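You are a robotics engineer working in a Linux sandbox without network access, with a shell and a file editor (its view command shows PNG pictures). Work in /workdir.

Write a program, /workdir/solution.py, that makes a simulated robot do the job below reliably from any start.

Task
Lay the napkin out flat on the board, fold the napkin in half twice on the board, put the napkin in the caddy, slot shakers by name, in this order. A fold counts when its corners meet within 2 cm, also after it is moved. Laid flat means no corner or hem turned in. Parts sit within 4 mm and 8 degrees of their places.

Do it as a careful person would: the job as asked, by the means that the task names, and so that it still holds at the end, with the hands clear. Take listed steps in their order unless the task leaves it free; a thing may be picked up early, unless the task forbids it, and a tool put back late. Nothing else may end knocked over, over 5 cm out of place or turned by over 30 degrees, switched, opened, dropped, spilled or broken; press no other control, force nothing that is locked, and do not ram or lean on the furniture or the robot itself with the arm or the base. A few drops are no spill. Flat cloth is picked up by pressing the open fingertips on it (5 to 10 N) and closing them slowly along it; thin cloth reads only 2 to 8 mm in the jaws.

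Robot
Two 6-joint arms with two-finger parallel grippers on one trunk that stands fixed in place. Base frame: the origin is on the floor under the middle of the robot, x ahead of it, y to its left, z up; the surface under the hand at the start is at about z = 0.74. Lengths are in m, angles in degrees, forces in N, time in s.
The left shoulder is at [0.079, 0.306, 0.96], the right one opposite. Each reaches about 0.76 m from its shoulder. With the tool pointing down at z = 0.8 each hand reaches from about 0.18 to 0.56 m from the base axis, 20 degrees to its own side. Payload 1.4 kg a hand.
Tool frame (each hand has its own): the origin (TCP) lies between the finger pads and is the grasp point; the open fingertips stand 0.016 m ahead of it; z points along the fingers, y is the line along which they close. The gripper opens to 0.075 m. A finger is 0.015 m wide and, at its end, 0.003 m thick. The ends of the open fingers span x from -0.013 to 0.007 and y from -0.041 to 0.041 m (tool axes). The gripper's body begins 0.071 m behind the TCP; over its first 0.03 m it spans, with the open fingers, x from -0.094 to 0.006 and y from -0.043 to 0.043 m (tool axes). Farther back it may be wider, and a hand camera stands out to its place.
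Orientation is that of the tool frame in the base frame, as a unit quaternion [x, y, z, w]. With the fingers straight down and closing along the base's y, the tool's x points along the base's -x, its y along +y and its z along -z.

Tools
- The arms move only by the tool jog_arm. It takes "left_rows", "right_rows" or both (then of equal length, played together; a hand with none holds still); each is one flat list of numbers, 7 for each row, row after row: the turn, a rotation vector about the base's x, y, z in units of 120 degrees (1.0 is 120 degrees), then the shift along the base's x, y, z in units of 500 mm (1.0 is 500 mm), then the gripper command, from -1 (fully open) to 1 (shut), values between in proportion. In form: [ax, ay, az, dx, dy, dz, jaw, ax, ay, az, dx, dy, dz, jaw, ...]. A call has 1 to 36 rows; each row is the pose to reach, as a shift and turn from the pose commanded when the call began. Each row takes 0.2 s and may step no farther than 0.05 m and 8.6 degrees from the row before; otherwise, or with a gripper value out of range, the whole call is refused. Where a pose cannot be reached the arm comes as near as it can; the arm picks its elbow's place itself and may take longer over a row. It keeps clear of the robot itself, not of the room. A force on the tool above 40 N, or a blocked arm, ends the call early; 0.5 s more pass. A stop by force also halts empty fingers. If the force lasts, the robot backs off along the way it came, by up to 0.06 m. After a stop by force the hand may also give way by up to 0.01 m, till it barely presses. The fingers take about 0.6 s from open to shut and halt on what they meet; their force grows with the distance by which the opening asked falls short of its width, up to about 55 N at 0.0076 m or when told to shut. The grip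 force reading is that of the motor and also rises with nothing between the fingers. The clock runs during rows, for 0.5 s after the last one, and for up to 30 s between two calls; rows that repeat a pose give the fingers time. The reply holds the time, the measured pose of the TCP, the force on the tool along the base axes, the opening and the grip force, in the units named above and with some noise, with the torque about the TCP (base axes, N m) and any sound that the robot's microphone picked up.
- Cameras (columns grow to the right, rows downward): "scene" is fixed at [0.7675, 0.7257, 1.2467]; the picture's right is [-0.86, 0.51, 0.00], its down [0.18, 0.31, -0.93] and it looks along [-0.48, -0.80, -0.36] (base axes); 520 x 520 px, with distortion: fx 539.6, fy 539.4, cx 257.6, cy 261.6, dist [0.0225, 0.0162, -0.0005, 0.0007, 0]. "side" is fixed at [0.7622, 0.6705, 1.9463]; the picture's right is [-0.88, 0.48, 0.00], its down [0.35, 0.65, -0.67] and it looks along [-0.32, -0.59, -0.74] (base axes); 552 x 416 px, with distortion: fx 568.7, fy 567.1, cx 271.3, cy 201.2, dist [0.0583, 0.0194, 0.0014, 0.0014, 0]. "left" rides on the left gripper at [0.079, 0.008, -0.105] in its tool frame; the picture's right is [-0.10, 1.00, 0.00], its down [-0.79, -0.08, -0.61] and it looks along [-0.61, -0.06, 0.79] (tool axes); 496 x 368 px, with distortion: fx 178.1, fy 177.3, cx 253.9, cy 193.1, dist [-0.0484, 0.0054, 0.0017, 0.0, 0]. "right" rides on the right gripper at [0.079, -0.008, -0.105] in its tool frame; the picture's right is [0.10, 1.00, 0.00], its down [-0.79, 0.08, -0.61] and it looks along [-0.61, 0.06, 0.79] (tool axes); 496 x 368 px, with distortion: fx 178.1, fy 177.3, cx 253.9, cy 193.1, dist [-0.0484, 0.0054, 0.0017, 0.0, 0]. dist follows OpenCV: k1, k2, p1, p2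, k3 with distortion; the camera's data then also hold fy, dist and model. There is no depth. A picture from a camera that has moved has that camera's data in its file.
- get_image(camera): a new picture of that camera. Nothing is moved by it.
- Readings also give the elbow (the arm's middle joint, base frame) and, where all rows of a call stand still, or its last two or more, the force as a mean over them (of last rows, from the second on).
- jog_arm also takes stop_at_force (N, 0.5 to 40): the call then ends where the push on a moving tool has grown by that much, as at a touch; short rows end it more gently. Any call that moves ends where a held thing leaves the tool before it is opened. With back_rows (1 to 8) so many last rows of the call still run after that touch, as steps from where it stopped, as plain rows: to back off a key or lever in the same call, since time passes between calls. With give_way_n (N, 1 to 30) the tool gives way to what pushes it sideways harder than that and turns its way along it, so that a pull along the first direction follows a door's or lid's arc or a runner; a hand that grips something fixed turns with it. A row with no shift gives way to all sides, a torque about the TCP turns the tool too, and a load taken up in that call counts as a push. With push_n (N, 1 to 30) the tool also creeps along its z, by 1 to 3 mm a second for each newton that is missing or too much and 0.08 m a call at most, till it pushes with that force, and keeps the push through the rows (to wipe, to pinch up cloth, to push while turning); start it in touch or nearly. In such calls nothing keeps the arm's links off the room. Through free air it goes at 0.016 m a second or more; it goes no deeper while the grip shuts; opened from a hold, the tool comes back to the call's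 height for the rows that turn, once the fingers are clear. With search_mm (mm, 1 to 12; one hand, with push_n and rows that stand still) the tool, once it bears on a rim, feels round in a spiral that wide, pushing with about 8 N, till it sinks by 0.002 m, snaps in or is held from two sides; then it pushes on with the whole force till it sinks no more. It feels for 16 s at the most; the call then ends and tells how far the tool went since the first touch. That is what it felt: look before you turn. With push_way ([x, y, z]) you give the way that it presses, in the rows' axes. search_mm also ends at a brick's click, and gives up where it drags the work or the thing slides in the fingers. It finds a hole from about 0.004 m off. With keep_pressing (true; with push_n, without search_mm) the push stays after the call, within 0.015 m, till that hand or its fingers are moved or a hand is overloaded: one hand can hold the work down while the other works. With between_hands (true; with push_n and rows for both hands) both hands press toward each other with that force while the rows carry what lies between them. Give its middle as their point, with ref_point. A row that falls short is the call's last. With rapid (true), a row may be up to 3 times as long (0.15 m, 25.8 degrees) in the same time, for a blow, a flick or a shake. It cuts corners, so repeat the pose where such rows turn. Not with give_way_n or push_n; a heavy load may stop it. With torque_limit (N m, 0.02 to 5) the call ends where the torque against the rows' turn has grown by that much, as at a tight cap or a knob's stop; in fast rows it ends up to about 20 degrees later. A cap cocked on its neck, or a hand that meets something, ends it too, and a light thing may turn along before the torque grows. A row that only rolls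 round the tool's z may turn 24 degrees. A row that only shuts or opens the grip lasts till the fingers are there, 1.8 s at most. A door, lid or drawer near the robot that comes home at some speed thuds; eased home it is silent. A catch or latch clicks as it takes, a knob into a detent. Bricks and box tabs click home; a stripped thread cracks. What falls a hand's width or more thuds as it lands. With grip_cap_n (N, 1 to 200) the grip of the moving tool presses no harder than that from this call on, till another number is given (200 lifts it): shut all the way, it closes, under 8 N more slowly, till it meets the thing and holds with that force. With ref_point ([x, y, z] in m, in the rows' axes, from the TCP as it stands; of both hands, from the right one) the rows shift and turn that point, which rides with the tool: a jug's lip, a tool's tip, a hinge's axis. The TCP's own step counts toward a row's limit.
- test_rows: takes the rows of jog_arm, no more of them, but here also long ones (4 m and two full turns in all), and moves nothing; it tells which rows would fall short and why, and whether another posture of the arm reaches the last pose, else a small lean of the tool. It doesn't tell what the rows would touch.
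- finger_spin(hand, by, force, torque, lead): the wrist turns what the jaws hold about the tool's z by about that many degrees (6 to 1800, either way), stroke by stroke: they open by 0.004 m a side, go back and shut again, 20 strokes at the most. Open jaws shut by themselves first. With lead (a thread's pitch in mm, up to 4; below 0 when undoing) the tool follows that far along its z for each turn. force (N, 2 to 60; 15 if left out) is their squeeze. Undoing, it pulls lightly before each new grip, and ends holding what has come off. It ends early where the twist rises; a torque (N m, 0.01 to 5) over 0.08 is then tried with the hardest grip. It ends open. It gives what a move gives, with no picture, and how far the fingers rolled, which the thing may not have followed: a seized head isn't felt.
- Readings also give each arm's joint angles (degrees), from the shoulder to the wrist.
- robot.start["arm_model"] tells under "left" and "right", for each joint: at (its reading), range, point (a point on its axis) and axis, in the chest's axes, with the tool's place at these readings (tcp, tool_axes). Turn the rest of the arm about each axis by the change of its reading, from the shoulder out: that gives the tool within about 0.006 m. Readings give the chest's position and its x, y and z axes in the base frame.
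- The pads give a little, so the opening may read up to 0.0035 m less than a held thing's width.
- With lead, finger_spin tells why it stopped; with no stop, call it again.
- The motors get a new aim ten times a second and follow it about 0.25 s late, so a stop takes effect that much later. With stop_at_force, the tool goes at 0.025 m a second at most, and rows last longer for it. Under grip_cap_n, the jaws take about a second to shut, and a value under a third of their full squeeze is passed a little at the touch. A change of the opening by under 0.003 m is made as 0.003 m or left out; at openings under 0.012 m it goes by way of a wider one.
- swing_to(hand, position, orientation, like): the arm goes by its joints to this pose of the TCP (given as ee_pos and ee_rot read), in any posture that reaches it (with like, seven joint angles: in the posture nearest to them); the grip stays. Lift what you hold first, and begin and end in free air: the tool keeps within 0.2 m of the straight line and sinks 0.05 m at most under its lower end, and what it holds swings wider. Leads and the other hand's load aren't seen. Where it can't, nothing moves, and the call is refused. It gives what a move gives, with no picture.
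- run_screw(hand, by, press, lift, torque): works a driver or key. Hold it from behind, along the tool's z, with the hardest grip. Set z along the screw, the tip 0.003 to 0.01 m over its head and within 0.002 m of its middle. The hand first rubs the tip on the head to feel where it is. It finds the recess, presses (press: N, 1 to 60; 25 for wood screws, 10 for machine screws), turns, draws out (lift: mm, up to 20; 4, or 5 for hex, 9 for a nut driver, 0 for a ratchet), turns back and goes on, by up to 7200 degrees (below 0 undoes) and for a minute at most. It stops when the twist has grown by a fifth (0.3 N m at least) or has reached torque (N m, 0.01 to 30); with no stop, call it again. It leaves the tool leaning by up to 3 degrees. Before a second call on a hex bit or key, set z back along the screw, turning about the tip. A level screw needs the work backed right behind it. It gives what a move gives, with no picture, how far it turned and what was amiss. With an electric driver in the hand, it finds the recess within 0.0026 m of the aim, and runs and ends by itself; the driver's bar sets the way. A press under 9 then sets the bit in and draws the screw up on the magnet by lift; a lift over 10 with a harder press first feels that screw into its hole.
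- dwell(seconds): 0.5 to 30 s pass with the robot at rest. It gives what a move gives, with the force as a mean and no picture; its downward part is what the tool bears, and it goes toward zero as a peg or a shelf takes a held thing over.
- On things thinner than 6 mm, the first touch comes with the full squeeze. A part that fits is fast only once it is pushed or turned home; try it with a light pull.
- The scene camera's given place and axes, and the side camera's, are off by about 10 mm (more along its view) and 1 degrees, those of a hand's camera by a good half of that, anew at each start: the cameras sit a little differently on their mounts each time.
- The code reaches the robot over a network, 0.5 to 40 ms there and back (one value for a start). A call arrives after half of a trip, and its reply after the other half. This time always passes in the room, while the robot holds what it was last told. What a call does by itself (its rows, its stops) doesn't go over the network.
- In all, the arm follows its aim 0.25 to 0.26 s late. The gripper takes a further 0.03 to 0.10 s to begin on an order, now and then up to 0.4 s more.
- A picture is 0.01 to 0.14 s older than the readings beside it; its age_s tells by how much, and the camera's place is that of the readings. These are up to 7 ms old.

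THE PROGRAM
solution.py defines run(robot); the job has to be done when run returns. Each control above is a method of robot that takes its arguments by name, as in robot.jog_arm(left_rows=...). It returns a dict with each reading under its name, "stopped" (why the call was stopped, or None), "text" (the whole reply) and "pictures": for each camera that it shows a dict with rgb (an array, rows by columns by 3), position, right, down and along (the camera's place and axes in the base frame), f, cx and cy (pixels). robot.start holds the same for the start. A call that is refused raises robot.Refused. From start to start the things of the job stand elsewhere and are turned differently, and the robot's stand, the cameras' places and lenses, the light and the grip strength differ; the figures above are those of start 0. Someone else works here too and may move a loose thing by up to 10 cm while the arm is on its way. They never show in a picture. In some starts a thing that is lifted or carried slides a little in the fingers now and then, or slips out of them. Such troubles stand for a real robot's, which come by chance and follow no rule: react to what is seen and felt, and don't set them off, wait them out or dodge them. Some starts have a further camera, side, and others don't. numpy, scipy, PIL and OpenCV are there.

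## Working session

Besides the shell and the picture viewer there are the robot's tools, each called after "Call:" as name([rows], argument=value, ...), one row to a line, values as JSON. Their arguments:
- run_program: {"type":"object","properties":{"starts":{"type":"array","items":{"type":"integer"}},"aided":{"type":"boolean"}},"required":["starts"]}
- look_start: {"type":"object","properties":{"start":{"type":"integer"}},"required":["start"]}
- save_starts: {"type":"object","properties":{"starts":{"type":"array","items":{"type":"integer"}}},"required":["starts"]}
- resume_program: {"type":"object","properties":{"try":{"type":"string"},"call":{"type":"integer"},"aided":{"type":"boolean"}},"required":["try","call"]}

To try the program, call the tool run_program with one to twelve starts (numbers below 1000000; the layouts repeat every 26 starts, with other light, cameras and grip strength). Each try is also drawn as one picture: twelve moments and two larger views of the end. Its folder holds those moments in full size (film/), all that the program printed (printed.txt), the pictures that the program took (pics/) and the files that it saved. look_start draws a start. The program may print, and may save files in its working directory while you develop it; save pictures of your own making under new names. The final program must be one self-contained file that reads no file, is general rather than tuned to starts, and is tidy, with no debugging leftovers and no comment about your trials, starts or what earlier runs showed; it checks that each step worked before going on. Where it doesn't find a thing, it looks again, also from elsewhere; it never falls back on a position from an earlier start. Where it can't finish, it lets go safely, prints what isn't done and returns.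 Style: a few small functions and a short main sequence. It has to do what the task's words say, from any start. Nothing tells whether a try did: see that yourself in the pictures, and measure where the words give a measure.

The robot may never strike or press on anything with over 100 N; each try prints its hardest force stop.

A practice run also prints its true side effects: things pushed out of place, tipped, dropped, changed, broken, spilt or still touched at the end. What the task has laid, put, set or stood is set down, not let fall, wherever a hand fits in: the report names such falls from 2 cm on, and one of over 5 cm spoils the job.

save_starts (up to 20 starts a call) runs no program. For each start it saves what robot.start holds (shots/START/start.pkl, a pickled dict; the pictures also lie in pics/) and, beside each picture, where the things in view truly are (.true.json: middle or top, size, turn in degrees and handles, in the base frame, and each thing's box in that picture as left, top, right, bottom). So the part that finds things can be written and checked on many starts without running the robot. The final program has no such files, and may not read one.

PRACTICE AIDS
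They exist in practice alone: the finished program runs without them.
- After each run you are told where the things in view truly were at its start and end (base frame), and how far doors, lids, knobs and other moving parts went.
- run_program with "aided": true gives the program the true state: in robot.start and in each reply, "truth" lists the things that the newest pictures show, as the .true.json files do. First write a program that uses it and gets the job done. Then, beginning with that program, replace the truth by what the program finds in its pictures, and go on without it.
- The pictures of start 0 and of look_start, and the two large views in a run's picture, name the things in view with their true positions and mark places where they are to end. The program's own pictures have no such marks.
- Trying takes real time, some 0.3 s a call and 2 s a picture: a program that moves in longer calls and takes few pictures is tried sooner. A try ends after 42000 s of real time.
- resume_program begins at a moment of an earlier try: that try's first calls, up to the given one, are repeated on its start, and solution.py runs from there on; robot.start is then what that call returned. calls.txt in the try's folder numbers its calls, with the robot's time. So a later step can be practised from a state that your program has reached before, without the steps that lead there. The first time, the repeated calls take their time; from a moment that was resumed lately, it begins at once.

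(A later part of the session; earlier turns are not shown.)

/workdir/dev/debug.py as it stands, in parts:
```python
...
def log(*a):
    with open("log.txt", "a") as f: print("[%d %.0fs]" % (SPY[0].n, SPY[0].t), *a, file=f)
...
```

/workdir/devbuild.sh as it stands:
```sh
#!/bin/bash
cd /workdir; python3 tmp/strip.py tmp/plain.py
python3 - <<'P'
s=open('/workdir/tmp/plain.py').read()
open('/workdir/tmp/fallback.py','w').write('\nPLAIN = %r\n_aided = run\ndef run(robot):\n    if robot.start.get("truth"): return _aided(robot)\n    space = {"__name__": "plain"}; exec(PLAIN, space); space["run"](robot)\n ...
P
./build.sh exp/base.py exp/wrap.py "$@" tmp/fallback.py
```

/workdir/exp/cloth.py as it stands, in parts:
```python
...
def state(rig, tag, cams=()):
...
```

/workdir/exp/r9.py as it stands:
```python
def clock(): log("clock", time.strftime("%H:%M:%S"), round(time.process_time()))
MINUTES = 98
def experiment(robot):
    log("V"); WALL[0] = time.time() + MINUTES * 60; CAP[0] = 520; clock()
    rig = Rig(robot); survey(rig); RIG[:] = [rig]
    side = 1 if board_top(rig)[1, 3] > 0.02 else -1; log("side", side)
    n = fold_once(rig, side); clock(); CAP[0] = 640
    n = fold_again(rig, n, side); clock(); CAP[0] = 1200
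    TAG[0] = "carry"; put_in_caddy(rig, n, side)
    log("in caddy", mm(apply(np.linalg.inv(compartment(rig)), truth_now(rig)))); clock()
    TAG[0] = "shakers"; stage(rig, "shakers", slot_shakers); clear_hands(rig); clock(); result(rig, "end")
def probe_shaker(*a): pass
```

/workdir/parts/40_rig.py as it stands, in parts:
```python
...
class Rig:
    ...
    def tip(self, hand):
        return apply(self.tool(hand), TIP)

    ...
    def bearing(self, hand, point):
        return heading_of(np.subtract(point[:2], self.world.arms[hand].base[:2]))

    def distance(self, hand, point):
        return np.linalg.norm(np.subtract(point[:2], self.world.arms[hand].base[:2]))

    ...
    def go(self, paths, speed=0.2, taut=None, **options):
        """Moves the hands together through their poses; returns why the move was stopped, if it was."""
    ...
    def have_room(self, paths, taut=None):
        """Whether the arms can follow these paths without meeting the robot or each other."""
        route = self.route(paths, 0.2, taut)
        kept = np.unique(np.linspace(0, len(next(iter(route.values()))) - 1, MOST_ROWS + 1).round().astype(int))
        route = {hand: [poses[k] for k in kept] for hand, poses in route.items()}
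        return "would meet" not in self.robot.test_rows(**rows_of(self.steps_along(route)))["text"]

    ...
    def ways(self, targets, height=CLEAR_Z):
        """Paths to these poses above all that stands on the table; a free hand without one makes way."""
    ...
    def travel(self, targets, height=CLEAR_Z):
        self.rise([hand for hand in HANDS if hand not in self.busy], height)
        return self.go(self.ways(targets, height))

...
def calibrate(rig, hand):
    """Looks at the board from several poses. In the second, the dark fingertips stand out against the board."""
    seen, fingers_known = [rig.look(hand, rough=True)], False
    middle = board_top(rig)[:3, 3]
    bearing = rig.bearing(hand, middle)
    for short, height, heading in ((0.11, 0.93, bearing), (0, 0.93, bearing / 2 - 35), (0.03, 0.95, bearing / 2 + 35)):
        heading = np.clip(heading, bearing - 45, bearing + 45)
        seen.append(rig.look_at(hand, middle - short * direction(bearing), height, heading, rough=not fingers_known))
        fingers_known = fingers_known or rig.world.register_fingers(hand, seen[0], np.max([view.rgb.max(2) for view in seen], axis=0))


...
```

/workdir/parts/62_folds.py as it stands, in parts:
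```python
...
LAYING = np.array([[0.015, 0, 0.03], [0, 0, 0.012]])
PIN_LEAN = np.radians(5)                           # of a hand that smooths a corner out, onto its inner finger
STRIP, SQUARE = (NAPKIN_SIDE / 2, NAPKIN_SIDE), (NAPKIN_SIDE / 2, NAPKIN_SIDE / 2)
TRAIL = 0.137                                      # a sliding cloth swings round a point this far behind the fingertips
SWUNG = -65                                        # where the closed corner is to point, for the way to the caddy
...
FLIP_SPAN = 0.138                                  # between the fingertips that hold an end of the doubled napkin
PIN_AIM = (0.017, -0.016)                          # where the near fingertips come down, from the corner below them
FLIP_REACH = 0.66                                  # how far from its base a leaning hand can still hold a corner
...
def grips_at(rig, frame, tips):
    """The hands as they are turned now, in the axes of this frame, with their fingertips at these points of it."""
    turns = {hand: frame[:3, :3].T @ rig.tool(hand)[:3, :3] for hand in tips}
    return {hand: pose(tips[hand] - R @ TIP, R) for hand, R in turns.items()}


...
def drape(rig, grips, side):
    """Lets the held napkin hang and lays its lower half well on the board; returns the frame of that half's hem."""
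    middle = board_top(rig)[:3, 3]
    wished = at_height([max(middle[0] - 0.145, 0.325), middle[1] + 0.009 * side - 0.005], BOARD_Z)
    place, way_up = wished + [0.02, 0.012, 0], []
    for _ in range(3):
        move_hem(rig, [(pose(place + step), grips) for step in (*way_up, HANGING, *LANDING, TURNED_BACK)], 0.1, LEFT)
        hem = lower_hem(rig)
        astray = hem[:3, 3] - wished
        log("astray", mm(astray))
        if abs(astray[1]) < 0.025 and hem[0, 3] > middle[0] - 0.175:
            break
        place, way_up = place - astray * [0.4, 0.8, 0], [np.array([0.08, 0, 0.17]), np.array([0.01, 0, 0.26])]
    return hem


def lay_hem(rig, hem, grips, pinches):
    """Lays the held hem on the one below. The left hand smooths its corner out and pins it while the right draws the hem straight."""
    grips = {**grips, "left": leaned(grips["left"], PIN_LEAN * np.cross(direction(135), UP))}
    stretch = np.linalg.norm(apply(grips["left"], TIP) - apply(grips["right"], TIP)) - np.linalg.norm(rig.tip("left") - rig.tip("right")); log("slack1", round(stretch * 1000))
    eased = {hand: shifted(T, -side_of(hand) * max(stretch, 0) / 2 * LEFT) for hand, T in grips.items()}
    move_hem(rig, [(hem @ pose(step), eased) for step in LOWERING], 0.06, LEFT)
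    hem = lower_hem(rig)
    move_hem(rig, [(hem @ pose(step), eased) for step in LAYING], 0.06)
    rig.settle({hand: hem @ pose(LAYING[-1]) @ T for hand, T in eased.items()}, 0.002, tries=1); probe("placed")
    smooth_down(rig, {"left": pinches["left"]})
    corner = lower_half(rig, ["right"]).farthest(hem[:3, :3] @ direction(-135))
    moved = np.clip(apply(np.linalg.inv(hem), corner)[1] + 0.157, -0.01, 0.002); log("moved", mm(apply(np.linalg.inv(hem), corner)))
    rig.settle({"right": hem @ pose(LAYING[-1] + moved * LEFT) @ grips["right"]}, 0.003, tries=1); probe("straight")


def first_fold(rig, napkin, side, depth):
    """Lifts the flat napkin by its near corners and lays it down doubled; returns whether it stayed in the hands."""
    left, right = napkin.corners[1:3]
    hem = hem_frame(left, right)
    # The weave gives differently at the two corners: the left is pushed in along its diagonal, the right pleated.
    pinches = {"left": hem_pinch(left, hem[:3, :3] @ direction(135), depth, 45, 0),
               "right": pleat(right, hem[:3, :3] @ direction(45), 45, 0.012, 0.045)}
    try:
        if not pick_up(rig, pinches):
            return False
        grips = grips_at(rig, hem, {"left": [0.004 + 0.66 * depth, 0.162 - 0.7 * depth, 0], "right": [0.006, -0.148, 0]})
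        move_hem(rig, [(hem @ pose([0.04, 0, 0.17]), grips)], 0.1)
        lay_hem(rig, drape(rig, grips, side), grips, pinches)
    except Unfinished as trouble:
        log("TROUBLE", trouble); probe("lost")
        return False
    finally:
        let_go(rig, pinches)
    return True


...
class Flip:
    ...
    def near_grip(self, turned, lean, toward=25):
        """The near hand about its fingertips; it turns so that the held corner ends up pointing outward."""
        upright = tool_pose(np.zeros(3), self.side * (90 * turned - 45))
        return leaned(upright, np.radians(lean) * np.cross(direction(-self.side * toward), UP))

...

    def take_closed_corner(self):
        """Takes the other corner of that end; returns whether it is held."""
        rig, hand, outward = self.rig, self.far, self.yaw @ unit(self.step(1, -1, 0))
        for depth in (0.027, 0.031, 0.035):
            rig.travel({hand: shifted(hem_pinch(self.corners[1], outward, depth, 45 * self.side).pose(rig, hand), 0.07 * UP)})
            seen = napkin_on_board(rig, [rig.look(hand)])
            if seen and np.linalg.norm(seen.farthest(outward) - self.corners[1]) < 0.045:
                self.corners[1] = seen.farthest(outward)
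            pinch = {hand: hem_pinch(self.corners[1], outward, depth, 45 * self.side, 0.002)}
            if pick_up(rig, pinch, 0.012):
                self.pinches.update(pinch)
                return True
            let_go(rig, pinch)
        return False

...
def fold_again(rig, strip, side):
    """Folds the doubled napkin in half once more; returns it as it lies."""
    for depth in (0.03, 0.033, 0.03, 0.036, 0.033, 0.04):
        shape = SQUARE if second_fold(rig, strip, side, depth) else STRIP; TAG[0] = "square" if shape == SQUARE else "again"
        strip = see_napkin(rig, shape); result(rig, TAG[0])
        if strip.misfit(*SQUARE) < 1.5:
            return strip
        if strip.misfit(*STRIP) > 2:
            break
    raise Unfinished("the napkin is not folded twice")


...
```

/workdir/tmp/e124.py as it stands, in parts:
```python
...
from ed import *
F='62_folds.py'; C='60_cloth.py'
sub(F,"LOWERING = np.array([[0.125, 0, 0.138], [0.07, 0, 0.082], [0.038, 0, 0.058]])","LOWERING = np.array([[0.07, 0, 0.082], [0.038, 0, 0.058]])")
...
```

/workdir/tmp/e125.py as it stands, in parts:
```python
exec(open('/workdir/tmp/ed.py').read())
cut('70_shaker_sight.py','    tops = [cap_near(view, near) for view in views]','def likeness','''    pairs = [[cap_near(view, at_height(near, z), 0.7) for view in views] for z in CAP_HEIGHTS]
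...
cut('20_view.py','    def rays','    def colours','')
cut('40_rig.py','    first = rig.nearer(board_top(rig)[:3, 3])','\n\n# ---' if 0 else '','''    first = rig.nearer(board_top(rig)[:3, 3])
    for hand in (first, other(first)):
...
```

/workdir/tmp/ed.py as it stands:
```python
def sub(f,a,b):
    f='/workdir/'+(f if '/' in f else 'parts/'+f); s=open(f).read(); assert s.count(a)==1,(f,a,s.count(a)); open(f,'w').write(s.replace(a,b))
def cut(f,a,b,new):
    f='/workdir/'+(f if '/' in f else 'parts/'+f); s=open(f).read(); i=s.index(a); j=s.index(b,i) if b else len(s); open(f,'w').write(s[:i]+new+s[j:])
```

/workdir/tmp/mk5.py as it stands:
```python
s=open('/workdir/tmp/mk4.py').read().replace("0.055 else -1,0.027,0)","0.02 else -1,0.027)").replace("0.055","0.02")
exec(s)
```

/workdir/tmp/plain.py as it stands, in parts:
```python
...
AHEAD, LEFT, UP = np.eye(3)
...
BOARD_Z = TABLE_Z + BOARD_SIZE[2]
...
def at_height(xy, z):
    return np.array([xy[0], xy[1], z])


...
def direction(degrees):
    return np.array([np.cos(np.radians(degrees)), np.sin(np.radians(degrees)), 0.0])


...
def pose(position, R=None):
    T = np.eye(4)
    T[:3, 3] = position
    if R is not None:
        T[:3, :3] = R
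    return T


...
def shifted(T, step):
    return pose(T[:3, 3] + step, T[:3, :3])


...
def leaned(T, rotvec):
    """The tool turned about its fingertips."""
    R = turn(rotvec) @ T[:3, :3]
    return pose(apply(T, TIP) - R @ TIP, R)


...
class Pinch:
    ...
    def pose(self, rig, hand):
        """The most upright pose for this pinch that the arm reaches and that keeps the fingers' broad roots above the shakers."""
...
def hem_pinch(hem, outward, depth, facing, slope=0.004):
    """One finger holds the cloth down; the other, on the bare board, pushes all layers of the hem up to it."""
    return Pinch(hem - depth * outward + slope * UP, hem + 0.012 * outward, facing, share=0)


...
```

```bash
cd /workdir; cat > tmp/span.py <<'E'
import glob,re,sys,numpy as np
for r in sys.argv[1].split(','):
    for d in sorted(glob.glob('/workdir/runs/%s_*'%r)):
        try: L=open(d+'/log.txt').read().split('\n')
        except: continue
        on=False; o=[]
        for l in L:
            if '=strip' in l: on=True
            if not on: continue
            m=re.search(r'#(heldE|top2|mid|low) .*tips (\[\[.*?\]\])',l)
            if m: T=np.array(eval(m.group(2))); o.append('%s %d'%(m.group(1)[0],np.linalg.norm(T[0]-T[1])))
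            if 'out of reach' in l: o.append('OOR'+('b' if 'body' in l else ''))
            if 'no room' in l: o.append('noroom')
            m=re.search(r"pick (\w)\w+ \[\('(.)', '(t\d+)', (\[.*?\]), (.*?)\)",l)
            if m: o.append(' '.join(m.groups()))
            m=re.search(r'=square.*spread (\d+)',l)
            if m: o.append('SP'+m.group(1)); break
        if o: print(r,d[-4:],'L%d'%(int(d[-4:])%26),' | '.join(o))
E
python3 tmp/span.py 122,123,124
```

```text
122 3276 L0 T r t9 [-6, -1] 0.0023 | T l t21 [5, -4] 0.0021 | h 117 | t 121 | m 117 | l 117 | OORb | OORb | OORb | SP24
122 3277 L1 T r t7 [-5, 3] 0.0017 | T l t3 [4, 5] 0.002 | h 121 | noroom | t 122 | m 125 | l 125 | SP98
122 3278 L2 T l t9 [-4, -3] 0.0014 | T l t9 [-4, -4] 0.0014 | T l t7 [-2, -4] 0.0021 | T r t9 [3, -3] 0.0021 | h 104 | t 115 | m 104 | l 107
122 3279 L3 T r t3 [-7, -1] 0.0022 | T l t3 [5, 2] 0.0019 | h 112 | noroom | t 111 | m 113 | l 116 | OORb
122 3282 L6 T r t9 [-8, 0] 0.0024 | T l t9 [7, 2] 0.0019 | h 119 | t 119 | m 119 | l 119 | SP21
122 3283 L7 T r t7 [-5, 5] 0.0022 | T l t3 [3, 3] 0.0022 | h 111 | t 121 | m 120 | l 119 | OOR | OOR | OOR | OOR | OOR | OORb | SP21
122 3285 L9 T l t3 [-4, -5] 0.002 | T r t7 [-3, -5] 0.0025 | h 105 | t 117 | m 103 | l 103 | OOR | OOR | OORb | OORb | SP36
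122 3287 L11 T r t3 [-5, 2] 0.0022 | T l t12 [8, 3] 0.0022 | h 112 | t 122 | m 115 | l 118 | SP11
122 3289 L13 T r t9 [-5, 3] 0.0027 | T l t18 [6, -2] 0.0021 | h 112 | t 120 | m 113 | l 112 | SP21
122 3295 L19 F r t24 [3, 18] 0.0 | T r t30 [1, 19] 0.0018 | OORb | T l t3 [0, 4] 0.0021 | h 117 | noroom | noroom | noroom | OOR | OOR | OOR | OOR | OOR | OOR | OOR | T r t33 [5, 15] 0.0022 | OOR | F l t3 [14, 11] 0.0391 | OOR | OOR | F l t3 [21, 13] 0.043 | OOR | OOR | OOR | OOR | OORb | F l t2 [-3, 4] 0.0 | OOR | OOR | OOR | T r t36 [2, 16] 0.0027
122 3298 L22 T r t3 [-6, 3] 0.0025 | T l t9 [4, 1] 0.0022 | h 114 | t 122 | m 120 | l 122 | SP25
123 3302 L0 T r t3 [-5, -1] 0.0022 | T l t24 [-4, 3] 0.0019 | h 107 | t 130 | m 126 | l 128 | SP28
123 3303 L1 T r t18 [-6, 5] 0.0023 | T l t12 [1, 6] 0.0025 | h 119 | noroom | t 124 | m 120 | l 121 | SP38
123 3304 L2 T l t4 [-1, -6] 0.0021 | T r t15 [2, -4] 0.0021 | h 115 | t 123 | m 113 | l 112 | SP25
123 3306 L4 T r t3 [-3, 3] 0.0024 | T l t21 [3, 0] 0.0024 | h 117 | t 124 | m 122 | l 123 | SP21
123 3308 L6 T r t3 [-4, 3] 0.0022 | T l t24 [15, -1] 0.0018 | h 128
123 3311 L9 T l t3 [-6, -1] 0.0023 | T r t4 [1, -4] 0.002 | h 111 | t 119 | m 113 | l 113 | SP25
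123 3314 L12 T r t9 [-6, 3] 0.0015 | OORb | T l t24 [11, -3] 0.0022 | h 107 | t 110 | m 104 | l 104 | SP37
123 3315 L13 T r t9 [-6, 2] 0.002 | F l t30 [10, -8] 0.0 | F l t33 [6, -4] 0.0 | F l t33 [10, -7] 0.0 | T r t9 [-3, 0] 0.0031 | F l t33 [10, -8] 0.0 | F l t36 [8, -2] 0.0
123 3317 L15 T r t15 [-3, 8] 0.0018 | T l t7 [1, 3] 0.002 | h 118 | t 121 | m 116 | l 116 | SP33
123 3321 L19 T l t7 [-4, -6] 0.0018 | T l t7 [-5, -4] 0.0021 | T r t4 [6, -3] 0.0022 | h 110 | t 116 | m 107 | l 109 | OOR | OOR | OOR | OOR | OORb | SP59
124 3328 L0 T r t9 [-6, 0] 0.002 | T l t15 [-5, -1] 0.002 | h 105 | t 121 | m 117 | l 117 | SP29
124 3329 L1 T r t12 [-7, 4] 0.0024 | T l t4 [6, 3] 0.0021 | h 116 | noroom | noroom | t 120 | m 115 | l 116 | SP28
124 3331 L3 T r t3 [-6, 3] 0.0022 | OORb | OORb | OORb | T l t3 [10, 11] 0.0018 | h 118 | t 123 | m 116 | l 116 | SP61
124 3332 L4 T r t3 [-3, 2] 0.0061 | T l t18 [5, -1] 0.002 | h 112 | t 118 | m 118 | l 116 | SP20
124 3333 L5 T l t3 [-4, 0] 0.0018 | OORb | OORb | T r t33 [-2, -27] 0.002 | h 105 | t 130 | m 129 | l 129 | SP123
124 3334 L6 T r t4 [-4, 4] 0.0022 | OORb | F l t30 [7, 9] 0.0 | OORb | T l t30 [8, 11] 0.0019 | h 93 | noroom | t 101 | m 105 | l 107 | SP206
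124 3335 L7 T r t7 [-5, 2] 0.0024 | T l t3 [2, 6] 0.002 | h 115 | t 119 | m 116 | l 115 | OOR | OOR | OOR | OOR | OOR | OORb | SP21
124 3337 L9 T l t3 [-3, -7] 0.0022 | T r t7 [4, -4] 0.0024 | h 106 | t 115 | m 108 | l 110 | SP24
124 3340 L12 T r t9 [-6, -2] 0.0025 | T l t24 [8, -1] 0.0017 | h 104 | t 111 | m 99 | l 99 | OOR | OOR | OOR | OOR | OOR | OORb | SP37
124 3341 L13 T r t9 [-8, 1] 0.0019 | T l t24 [3, -1] 0.0021 | h 116 | t 119 | m 122 | l 123 | SP127
124 3342 L14 T l t3 [-4, -1] 0.0016 | T l t3 [-5, -3] 0.0023 | T r t7 [6, 0] 0.002 | h 100 | t 115 | m 113 | l 112 | SP17
124 3350 L22 T r t9 [-7, 3] 0.0021 | T l t4 [3, 1] 0.0019 | h 113 | t 118 | m 116 | l 115 | SP27
```

```bash
cd /workdir; ls runs/124_start3331/s1[5-9]* runs/124_start3331/s20*; cat tmp/rep.py; python3 tmp/rep.py 124 'NOTHING' 'pheldE|top2|pmid|plow|psmoothed|square' 300 5 3331,3333 | head
```

```text
runs/124_start3331/s159_pheldA.png
runs/124_start3331/s161_peek.png
runs/124_start3331/s162_peek.png
runs/124_start3331/s165_peek.png
runs/124_start3331/s176_pheldE.png
runs/124_start3331/s179_ptop2.png
runs/124_start3331/s180_top2.png
runs/124_start3331/s181_peek.png
runs/124_start3331/s184_pmid.png
runs/124_start3331/s185_peek.png
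runs/124_start3331/s188_plow.png
runs/124_start3331/s192_peek.png
runs/124_start3331/s193_pfreeE.png
runs/124_start3331/s196_pdownA.png
runs/124_start3331/s197_downA.png
runs/124_start3331/s199_ppinned.png
runs/124_start3331/s201_psmoothed.png
runs/124_start3331/s207_square.png
import sys,glob,cv2,numpy as np,re
# usage: rep.py run 'logregex' 'pat,pat' width rows_per_start(last n pictures) [starts]
run,rx,pats,w=sys.argv[1],sys.argv[2],sys.argv[3],int(sys.argv[4]); per=int(sys.argv[5]) if len(sys.argv)>5 else 1
ds=sorted((d for r in run.split(',') for d in glob.glob('/workdir/runs/%s_*'%r)),key=lambda d:(d.split('/')[-1][:3],int(d.split('start')[-1])))
if len(sys.argv)>6: ds=[d for d in ds if d.split('start')[-1] in sys.argv[6].split(',')]
rows=[]
for d in ds:
    s=d.split('start')[-1]
    if rx:
        for l in open(d+'/log.txt'):
            if re.search(rx,l): print(s,re.sub(r', ',',',l.rstrip().split('] ',1)[-1])[:210])
    ims=[]
    for p in pats.split(',') if pats else []:
        fs=sorted(glob.glob(d+'/s[0-9]*_'+p+'.png')); im=cv2.imread(fs[-1]) if fs else np.zeros((w,w,3),np.uint8)
        im=cv2.resize(im,(w,w),interpolation=cv2.INTER_AREA); cv2.putText(im,s+' '+p,(3,12),0,0.42,(0,255,255),1); ims.append(im)
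    if ims: rows.append(np.hstack(ims))
if rows:
    while len(rows)%per: rows.append(rows[0]*0)
    cv2.imwrite('/workdir/tmp/m.png',np.vstack([np.hstack(rows[i:i+per]) for i in range(0,len(rows),per)]))
```

```bash
cd /workdir; python3 tmp/rep.py 124 '' 'pheldE,ptop2,top2,pmid,plow,downA,psmoothed,square' 235 1 3331,3329,3342,3350,3337
```

```text
(no output)
```

View /workdir/tmp/m.png

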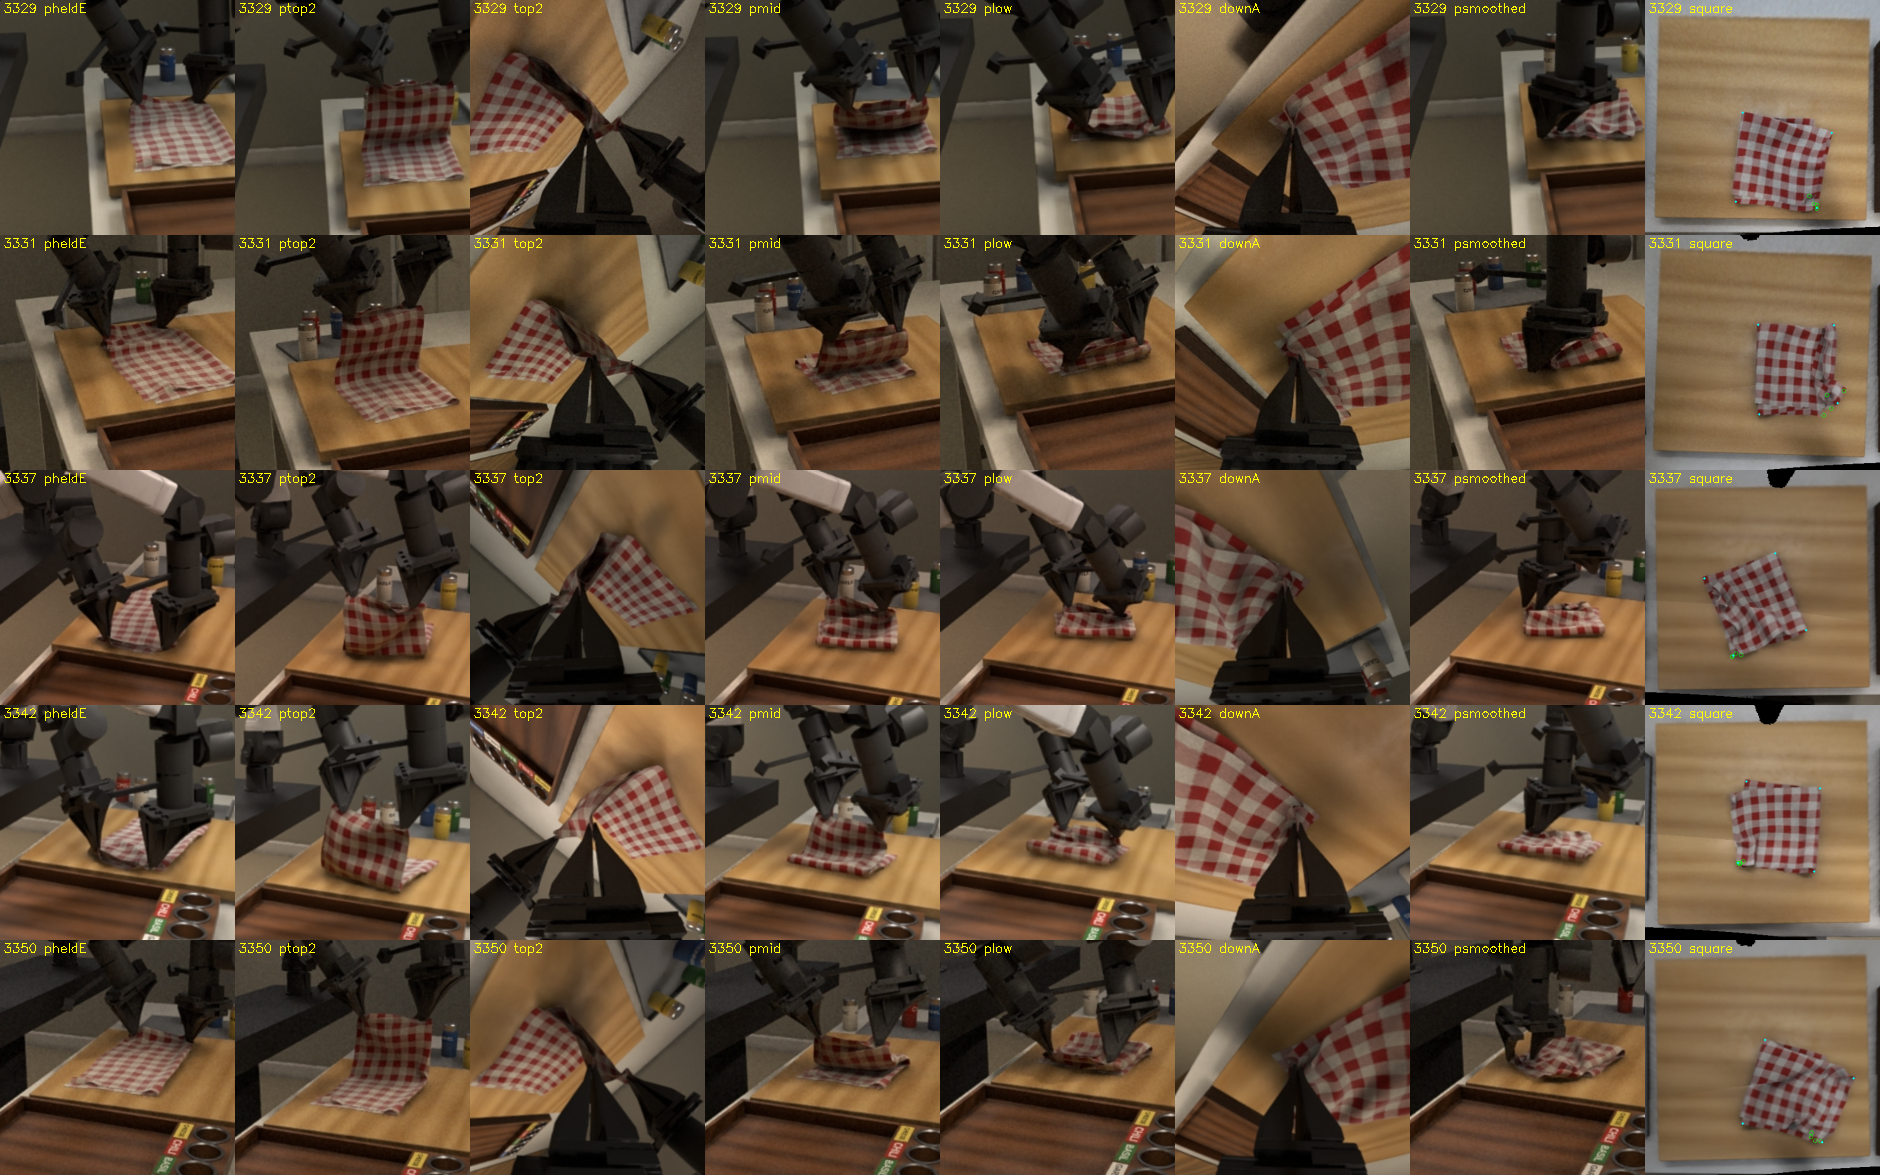

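```bash
cd /workdir; cat > tmp/e125b.py <<'E'
exec(open('/workdir/tmp/ed.py').read())
sub('40_rig.py','(0, 0.93, bearing / 2 - 35), (0.03, 0.95','(0.03, 0.93, bearing / 2 - 35), (0.03, 0.95')
sub('62_folds.py','''    place, way_up = wished + [0.02, 0.012, 0], []
''','''    corner = wished + 0.143 * LEFT
    wished -= np.clip(rig.distance("left", corner) - PIN_REACH, 0, 0.033) * direction(rig.bearing("left", corner))
    place, way_up = wished + [0.02, 0.012, 0], []
''')
sub('62_folds.py','''PIN_LEAN = np.radians(5)                           # of a hand that smooths a corner out, onto its inner finger
''','''PIN_LEAN = np.radians(5)                           # of a hand that smooths a corner out, onto its inner finger
PIN_REACH = 0.425                                  # how far from its base it can lean like that
''')
sub('62_folds.py','''    grips = {**grips, "left": leaned(grips["left"], PIN_LEAN * np.cross(direction(135), UP))}
''','''    grips = {**grips, "left": leaned(grips["left"], 1.2 * PIN_LEAN * np.cross(direction(135), UP))}
''')
sub('62_folds.py','''        grips = grips_at(rig, hem, {"left": [0.004 + 0.66 * depth, 0.162 - 0.7 * depth, 0], "right": [0.006, -0.148, 0]})
''','''        left_tip, right_tip = HEM_AIMS[side]
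        grips = grips_at(rig, hem, {"left": left_tip + (depth - 0.027) * direction(-45), "right": right_tip})
''')
sub('62_folds.py','''STRIP, SQUARE =''','''# Where the fingertips end, from the middle of the lower hem, by the side toward which the second fold goes.
HEM_AIMS = {-1: np.array([[0.025, 0.14, 0], [0.001, -0.148, 0]]), 1: np.array([[0.02, 0.144, 0], [0.005, -0.148, 0]])}
STRIP, SQUARE =''')
sub('62_folds.py','PIN_AIM = (0.017, -0.016) ','PIN_AIM = (0.014, -0.014) ')
sub('62_folds.py','for depth in (0.03, 0.033, 0.03, 0.036, 0.033, 0.04):','for depth in (0.029, 0.033, 0.03, 0.036, 0.033, 0.04):')
sub('62_folds.py','''    def take_closed_corner(self):''','''    def make_room(self, target):
        """Leans the near hand away till the far one has room for this pose."""
        rig = self.rig
        for lean in (39, 46):
            if not rig.have_room(rig.ways({self.far: target})):
                rig.go({self.near: pose(at_height(rig.tip(self.near), BOARD_Z + 0.016), self.yaw) @ self.near_grip(0, lean)}, 0.1); log("made room", lean)

    def take_closed_corner(self):''')
sub('62_folds.py','''            rig.travel({hand: shifted(hem_pinch(self.corners[1], outward, depth, 45 * self.side).pose(rig, hand), 0.07 * UP)})
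''','''            target = hem_pinch(self.corners[1], outward, depth, 45 * self.side).pose(rig, hand)
            self.make_room(shifted(target, -0.006 * AHEAD))
            rig.travel({hand: shifted(target, 0.07 * UP)})
''')
sub('exp/r9.py','RIG[:] = [rig]\n','RIG[:] = [rig]; log("mounts", rig.world.state[14:17] * 1000, np.degrees(rig.world.state[17:20]), rig.world.state[34:37] * 1000, np.degrees(rig.world.state[37:40]))\n')
E
python3 tmp/e125b.py; python3 tmp/mk5.py 0,5,12,13,23,1; cat tmp/mk4.py | head -30
```

```text
0 [ 0.41  -0.222] 126s 34s [[309,-99,762],[229,-99,762],[329,-99,762]] un[l0 r0] [[309,-99,762],[229,-99,762],[329,-99,762]] un[l0 r0] [[519,-345,762],[591,-345,762],[491,-345,762]] un[l0 r15] [[519,-345,762],[591,-345,762],[491,-345,762]] un[l0 r15] placed[l9 r0] pinned[l9 r0] smoothed[l9 r0] straight[l9 r0] f1[l8 r0] heldA[l0 r9] heldE[l21 r32] top2[l18 r32] mid[l27 r32] low[l33 r32] freeE[l39 r32] downA[l39 r5] pinned[l39 r5] smoothed[l39 r5] end[l39 r5] heldC[l0 r2] carried[l0 r2] end[l0 r2]
5 [0.359 0.344] 128s 30s [[292,450,762],[292,535,762],[292,435,762]] un[l0 r0] [[292,450,762],[292,535,762],[292,435,762]] un[l0 r0] [[519,221,762],[540,221,762],[440,221,762]] un[l3 r0] [[519,221,762],[540,221,762],[440,221,762]] un[l3 r0] placed[l11 r21] pinned[l11 r21] smoothed[l11 r21] straight[l11 r21] f1[l11 r27] heldA[l3 r0] heldE[l32 r36] top2[l32 r27] mid[l32 r39] low[l32 r48] freeE[l32 r57] downA[l5 r57] pinned[l5 r57] smoothed[l5 r57] end[l5 r57] heldC[l2 r0] carried[l2 r0] end[l2 r0]
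12 [ 0.509 -0.205] 121s 58s [[403,-82,762],[328,-82,762],[428,-82,762]] un[l0 r0] [[403,-82,762],[328,-82,762],[428,-82,762]] un[l0 r0] [[632,-311,762],[632,-221,762]] un[l0 r24] [[632,-311,762],[632,-221,762]] un[l0 r24] placed[l9 r0] pinned[l9 r0] smoothed[l9 r0] straight[l9 r0] f1[l9 r0] heldA[l0 r9] heldE[l24 r32] top2[l21 r32] mid[l30 r32] low[l33 r32] freeE[l39 r32] downA[l39 r5] pinned[l39 r5] smoothed[l39 r5] end[l39 r5] heldC[l0 r9] carried[l0 r9] end[l0 r14]
13 [ 0.44 -0.26] 127s 58s [[334,-137,762],[259,-137,762],[359,-137,762]] un[l0 r0] [[334,-137,762],[259,-137,762],[359,-137,762]] un[l0 r0] [[546,-383,762],[621,-383,762],[521,-383,762]] un[l0 r21] [[546,-383,762],[621,-383,762],[521,-383,762]] un[l0 r21] placed[l8 r0] pinned[l8 r0] smoothed[l8 r0] straight[l8 r0] f1[l9 r0] heldA[l0 r9] heldE[l27 r32] top2[l18 r32] mid[l27 r32] low[l33 r32] freeE[l39 r32] downA[l39 r5] pinned[l39 r5] smoothed[l39 r5] end[l39 r5] heldC[l0 r2] carried[l0 r8] end[l0 r14]
23 [ 0.346 -0.262] 127s 54s [[292,-156,762],[292,-71,762],[292,-171,762]] un[l0 r0] [[292,-156,762],[292,-71,762],[292,-171,762]] un[l0 r0] [[519,-385,762],[527,-385,762],[427,-385,762]] un[l0 r0] [[519,-385,762],[527,-385,762],[427,-385,762]] un[l0 r0] placed[l8 r0] pinned[l8 r0] smoothed[l8 r0] straight[l8 r0] f1[l9 r0] heldA[l0 r9] heldE[l27 r32] top2[l18 r32] mid[l27 r32] low[l33 r32] freeE[l39 r32] downA[l39 r5] pinned[l39 r5] smoothed[l39 r5] end[l39 r5] heldC[l0 r2] carried[l0 r2] end[l0 r2]
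1 [ 0.502 -0.015] 122s 35s [[396,108,762],[321,108,762],[421,108,762]] un[l0 r0] [[396,108,762],[321,108,762],[421,108,762]] un[l0 r0] [[625,-121,762],[625,-31,762]] un[l0 r27] [[625,-121,762],[625,-31,762]] un[l0 r27] placed[l11 r0] pinned[l11 r0] smoothed[l11 r0] straight[l11 r0] f1[l11 r0] heldA[l0 r15] heldE[l7 r32] top2[l18 r32] mid[l21 r32] low[l24 r32] freeE[l30 r32] downA[l30 r5] pinned[l30 r5] smoothed[l30 r5] end[l30 r5] heldC[l0 r2] carried[l0 r2] end[l0 r2]
exec(open('/workdir/tmp/mock.py').read())
def peeked(*a): return True
def closed_truly(r): return 0
def mm(v): return (np.asarray(v) * 1000).round().astype(int).tolist()
def result(*a): pass
PIN_X=0
def slipping(rig,hand,path): rig.go({hand:path},0.04); probe("slip")
_l=level
def level(rig,hands,rows=10):
    for h in hands: rig.robot.r[h+"_torque"]=np.zeros(3)
    _l(rig,hands,rows)
def log(*a):
    if a[0] in ("unroll","TROUBLE"): OUT.append(str(a[-1]).replace(' ',''))
TAG=[0]
def relook(*a): pass
for k in map(int,sys.argv[1].split(',')):
    rig = make(k); B = board_top(rig)[:3, 3]
    p = [max(B[0]-0.129,0.345),B[1]-0.005]; strip = rect(p[0], p[0] + 0.15, p[1] - 0.16, p[1] + 0.16)
    full=rect(max(B[0]-0.16,0.255),max(B[0]+0.16,0.573),B[1]-0.16,B[1]+0.16)
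    for c,t in ((1,0),(1,1),(3,0),(3,1)): unroll_corner(rig,full,c,t); probe("un")
    napkin_on_board=lambda rig,views: strip
    assert first_fold(rig,full,1 if B[1]>0.055 else -1,0.027,0); probe("f1")
    def napkin_on_board(rig, views):
        if len(rig.busy)<2: return strip
        if not hasattr(rig,"yy"):
            rig.s=-1 if rig.tip("right")[0]<rig.tip("left")[0] else 1; t=rig.tip(HANDS[::rig.s][0]); rig.yy=t[1]+rig.s*0.175; rig.xx=t[0]-0.03
        return rect(rig.xx,rig.xx+0.15,min(rig.yy,rig.yy-rig.s*0.15),max(rig.yy,rig.yy-rig.s*0.15))
    try:
        side=1 if B[1]>0.055 else -1; assert second_fold(rig,strip,side,0.03); closed=-45*side; probe("end"); t=rig.robot.t
        sq=rect(rig.xx,rig.xx+0.155,min(rig.yy,rig.yy-rig.s*0.16),max(rig.yy,rig.yy-rig.s*0.16))
```

```bash
cd /workdir; sed -i 's/^PIN_REACH = 0.425 /PIN_REACH = 0.455 /' parts/62_folds.py; ./devbuild.sh exp/r9.py
```

```text
2114 solution.py
undefined set()
unused []
```

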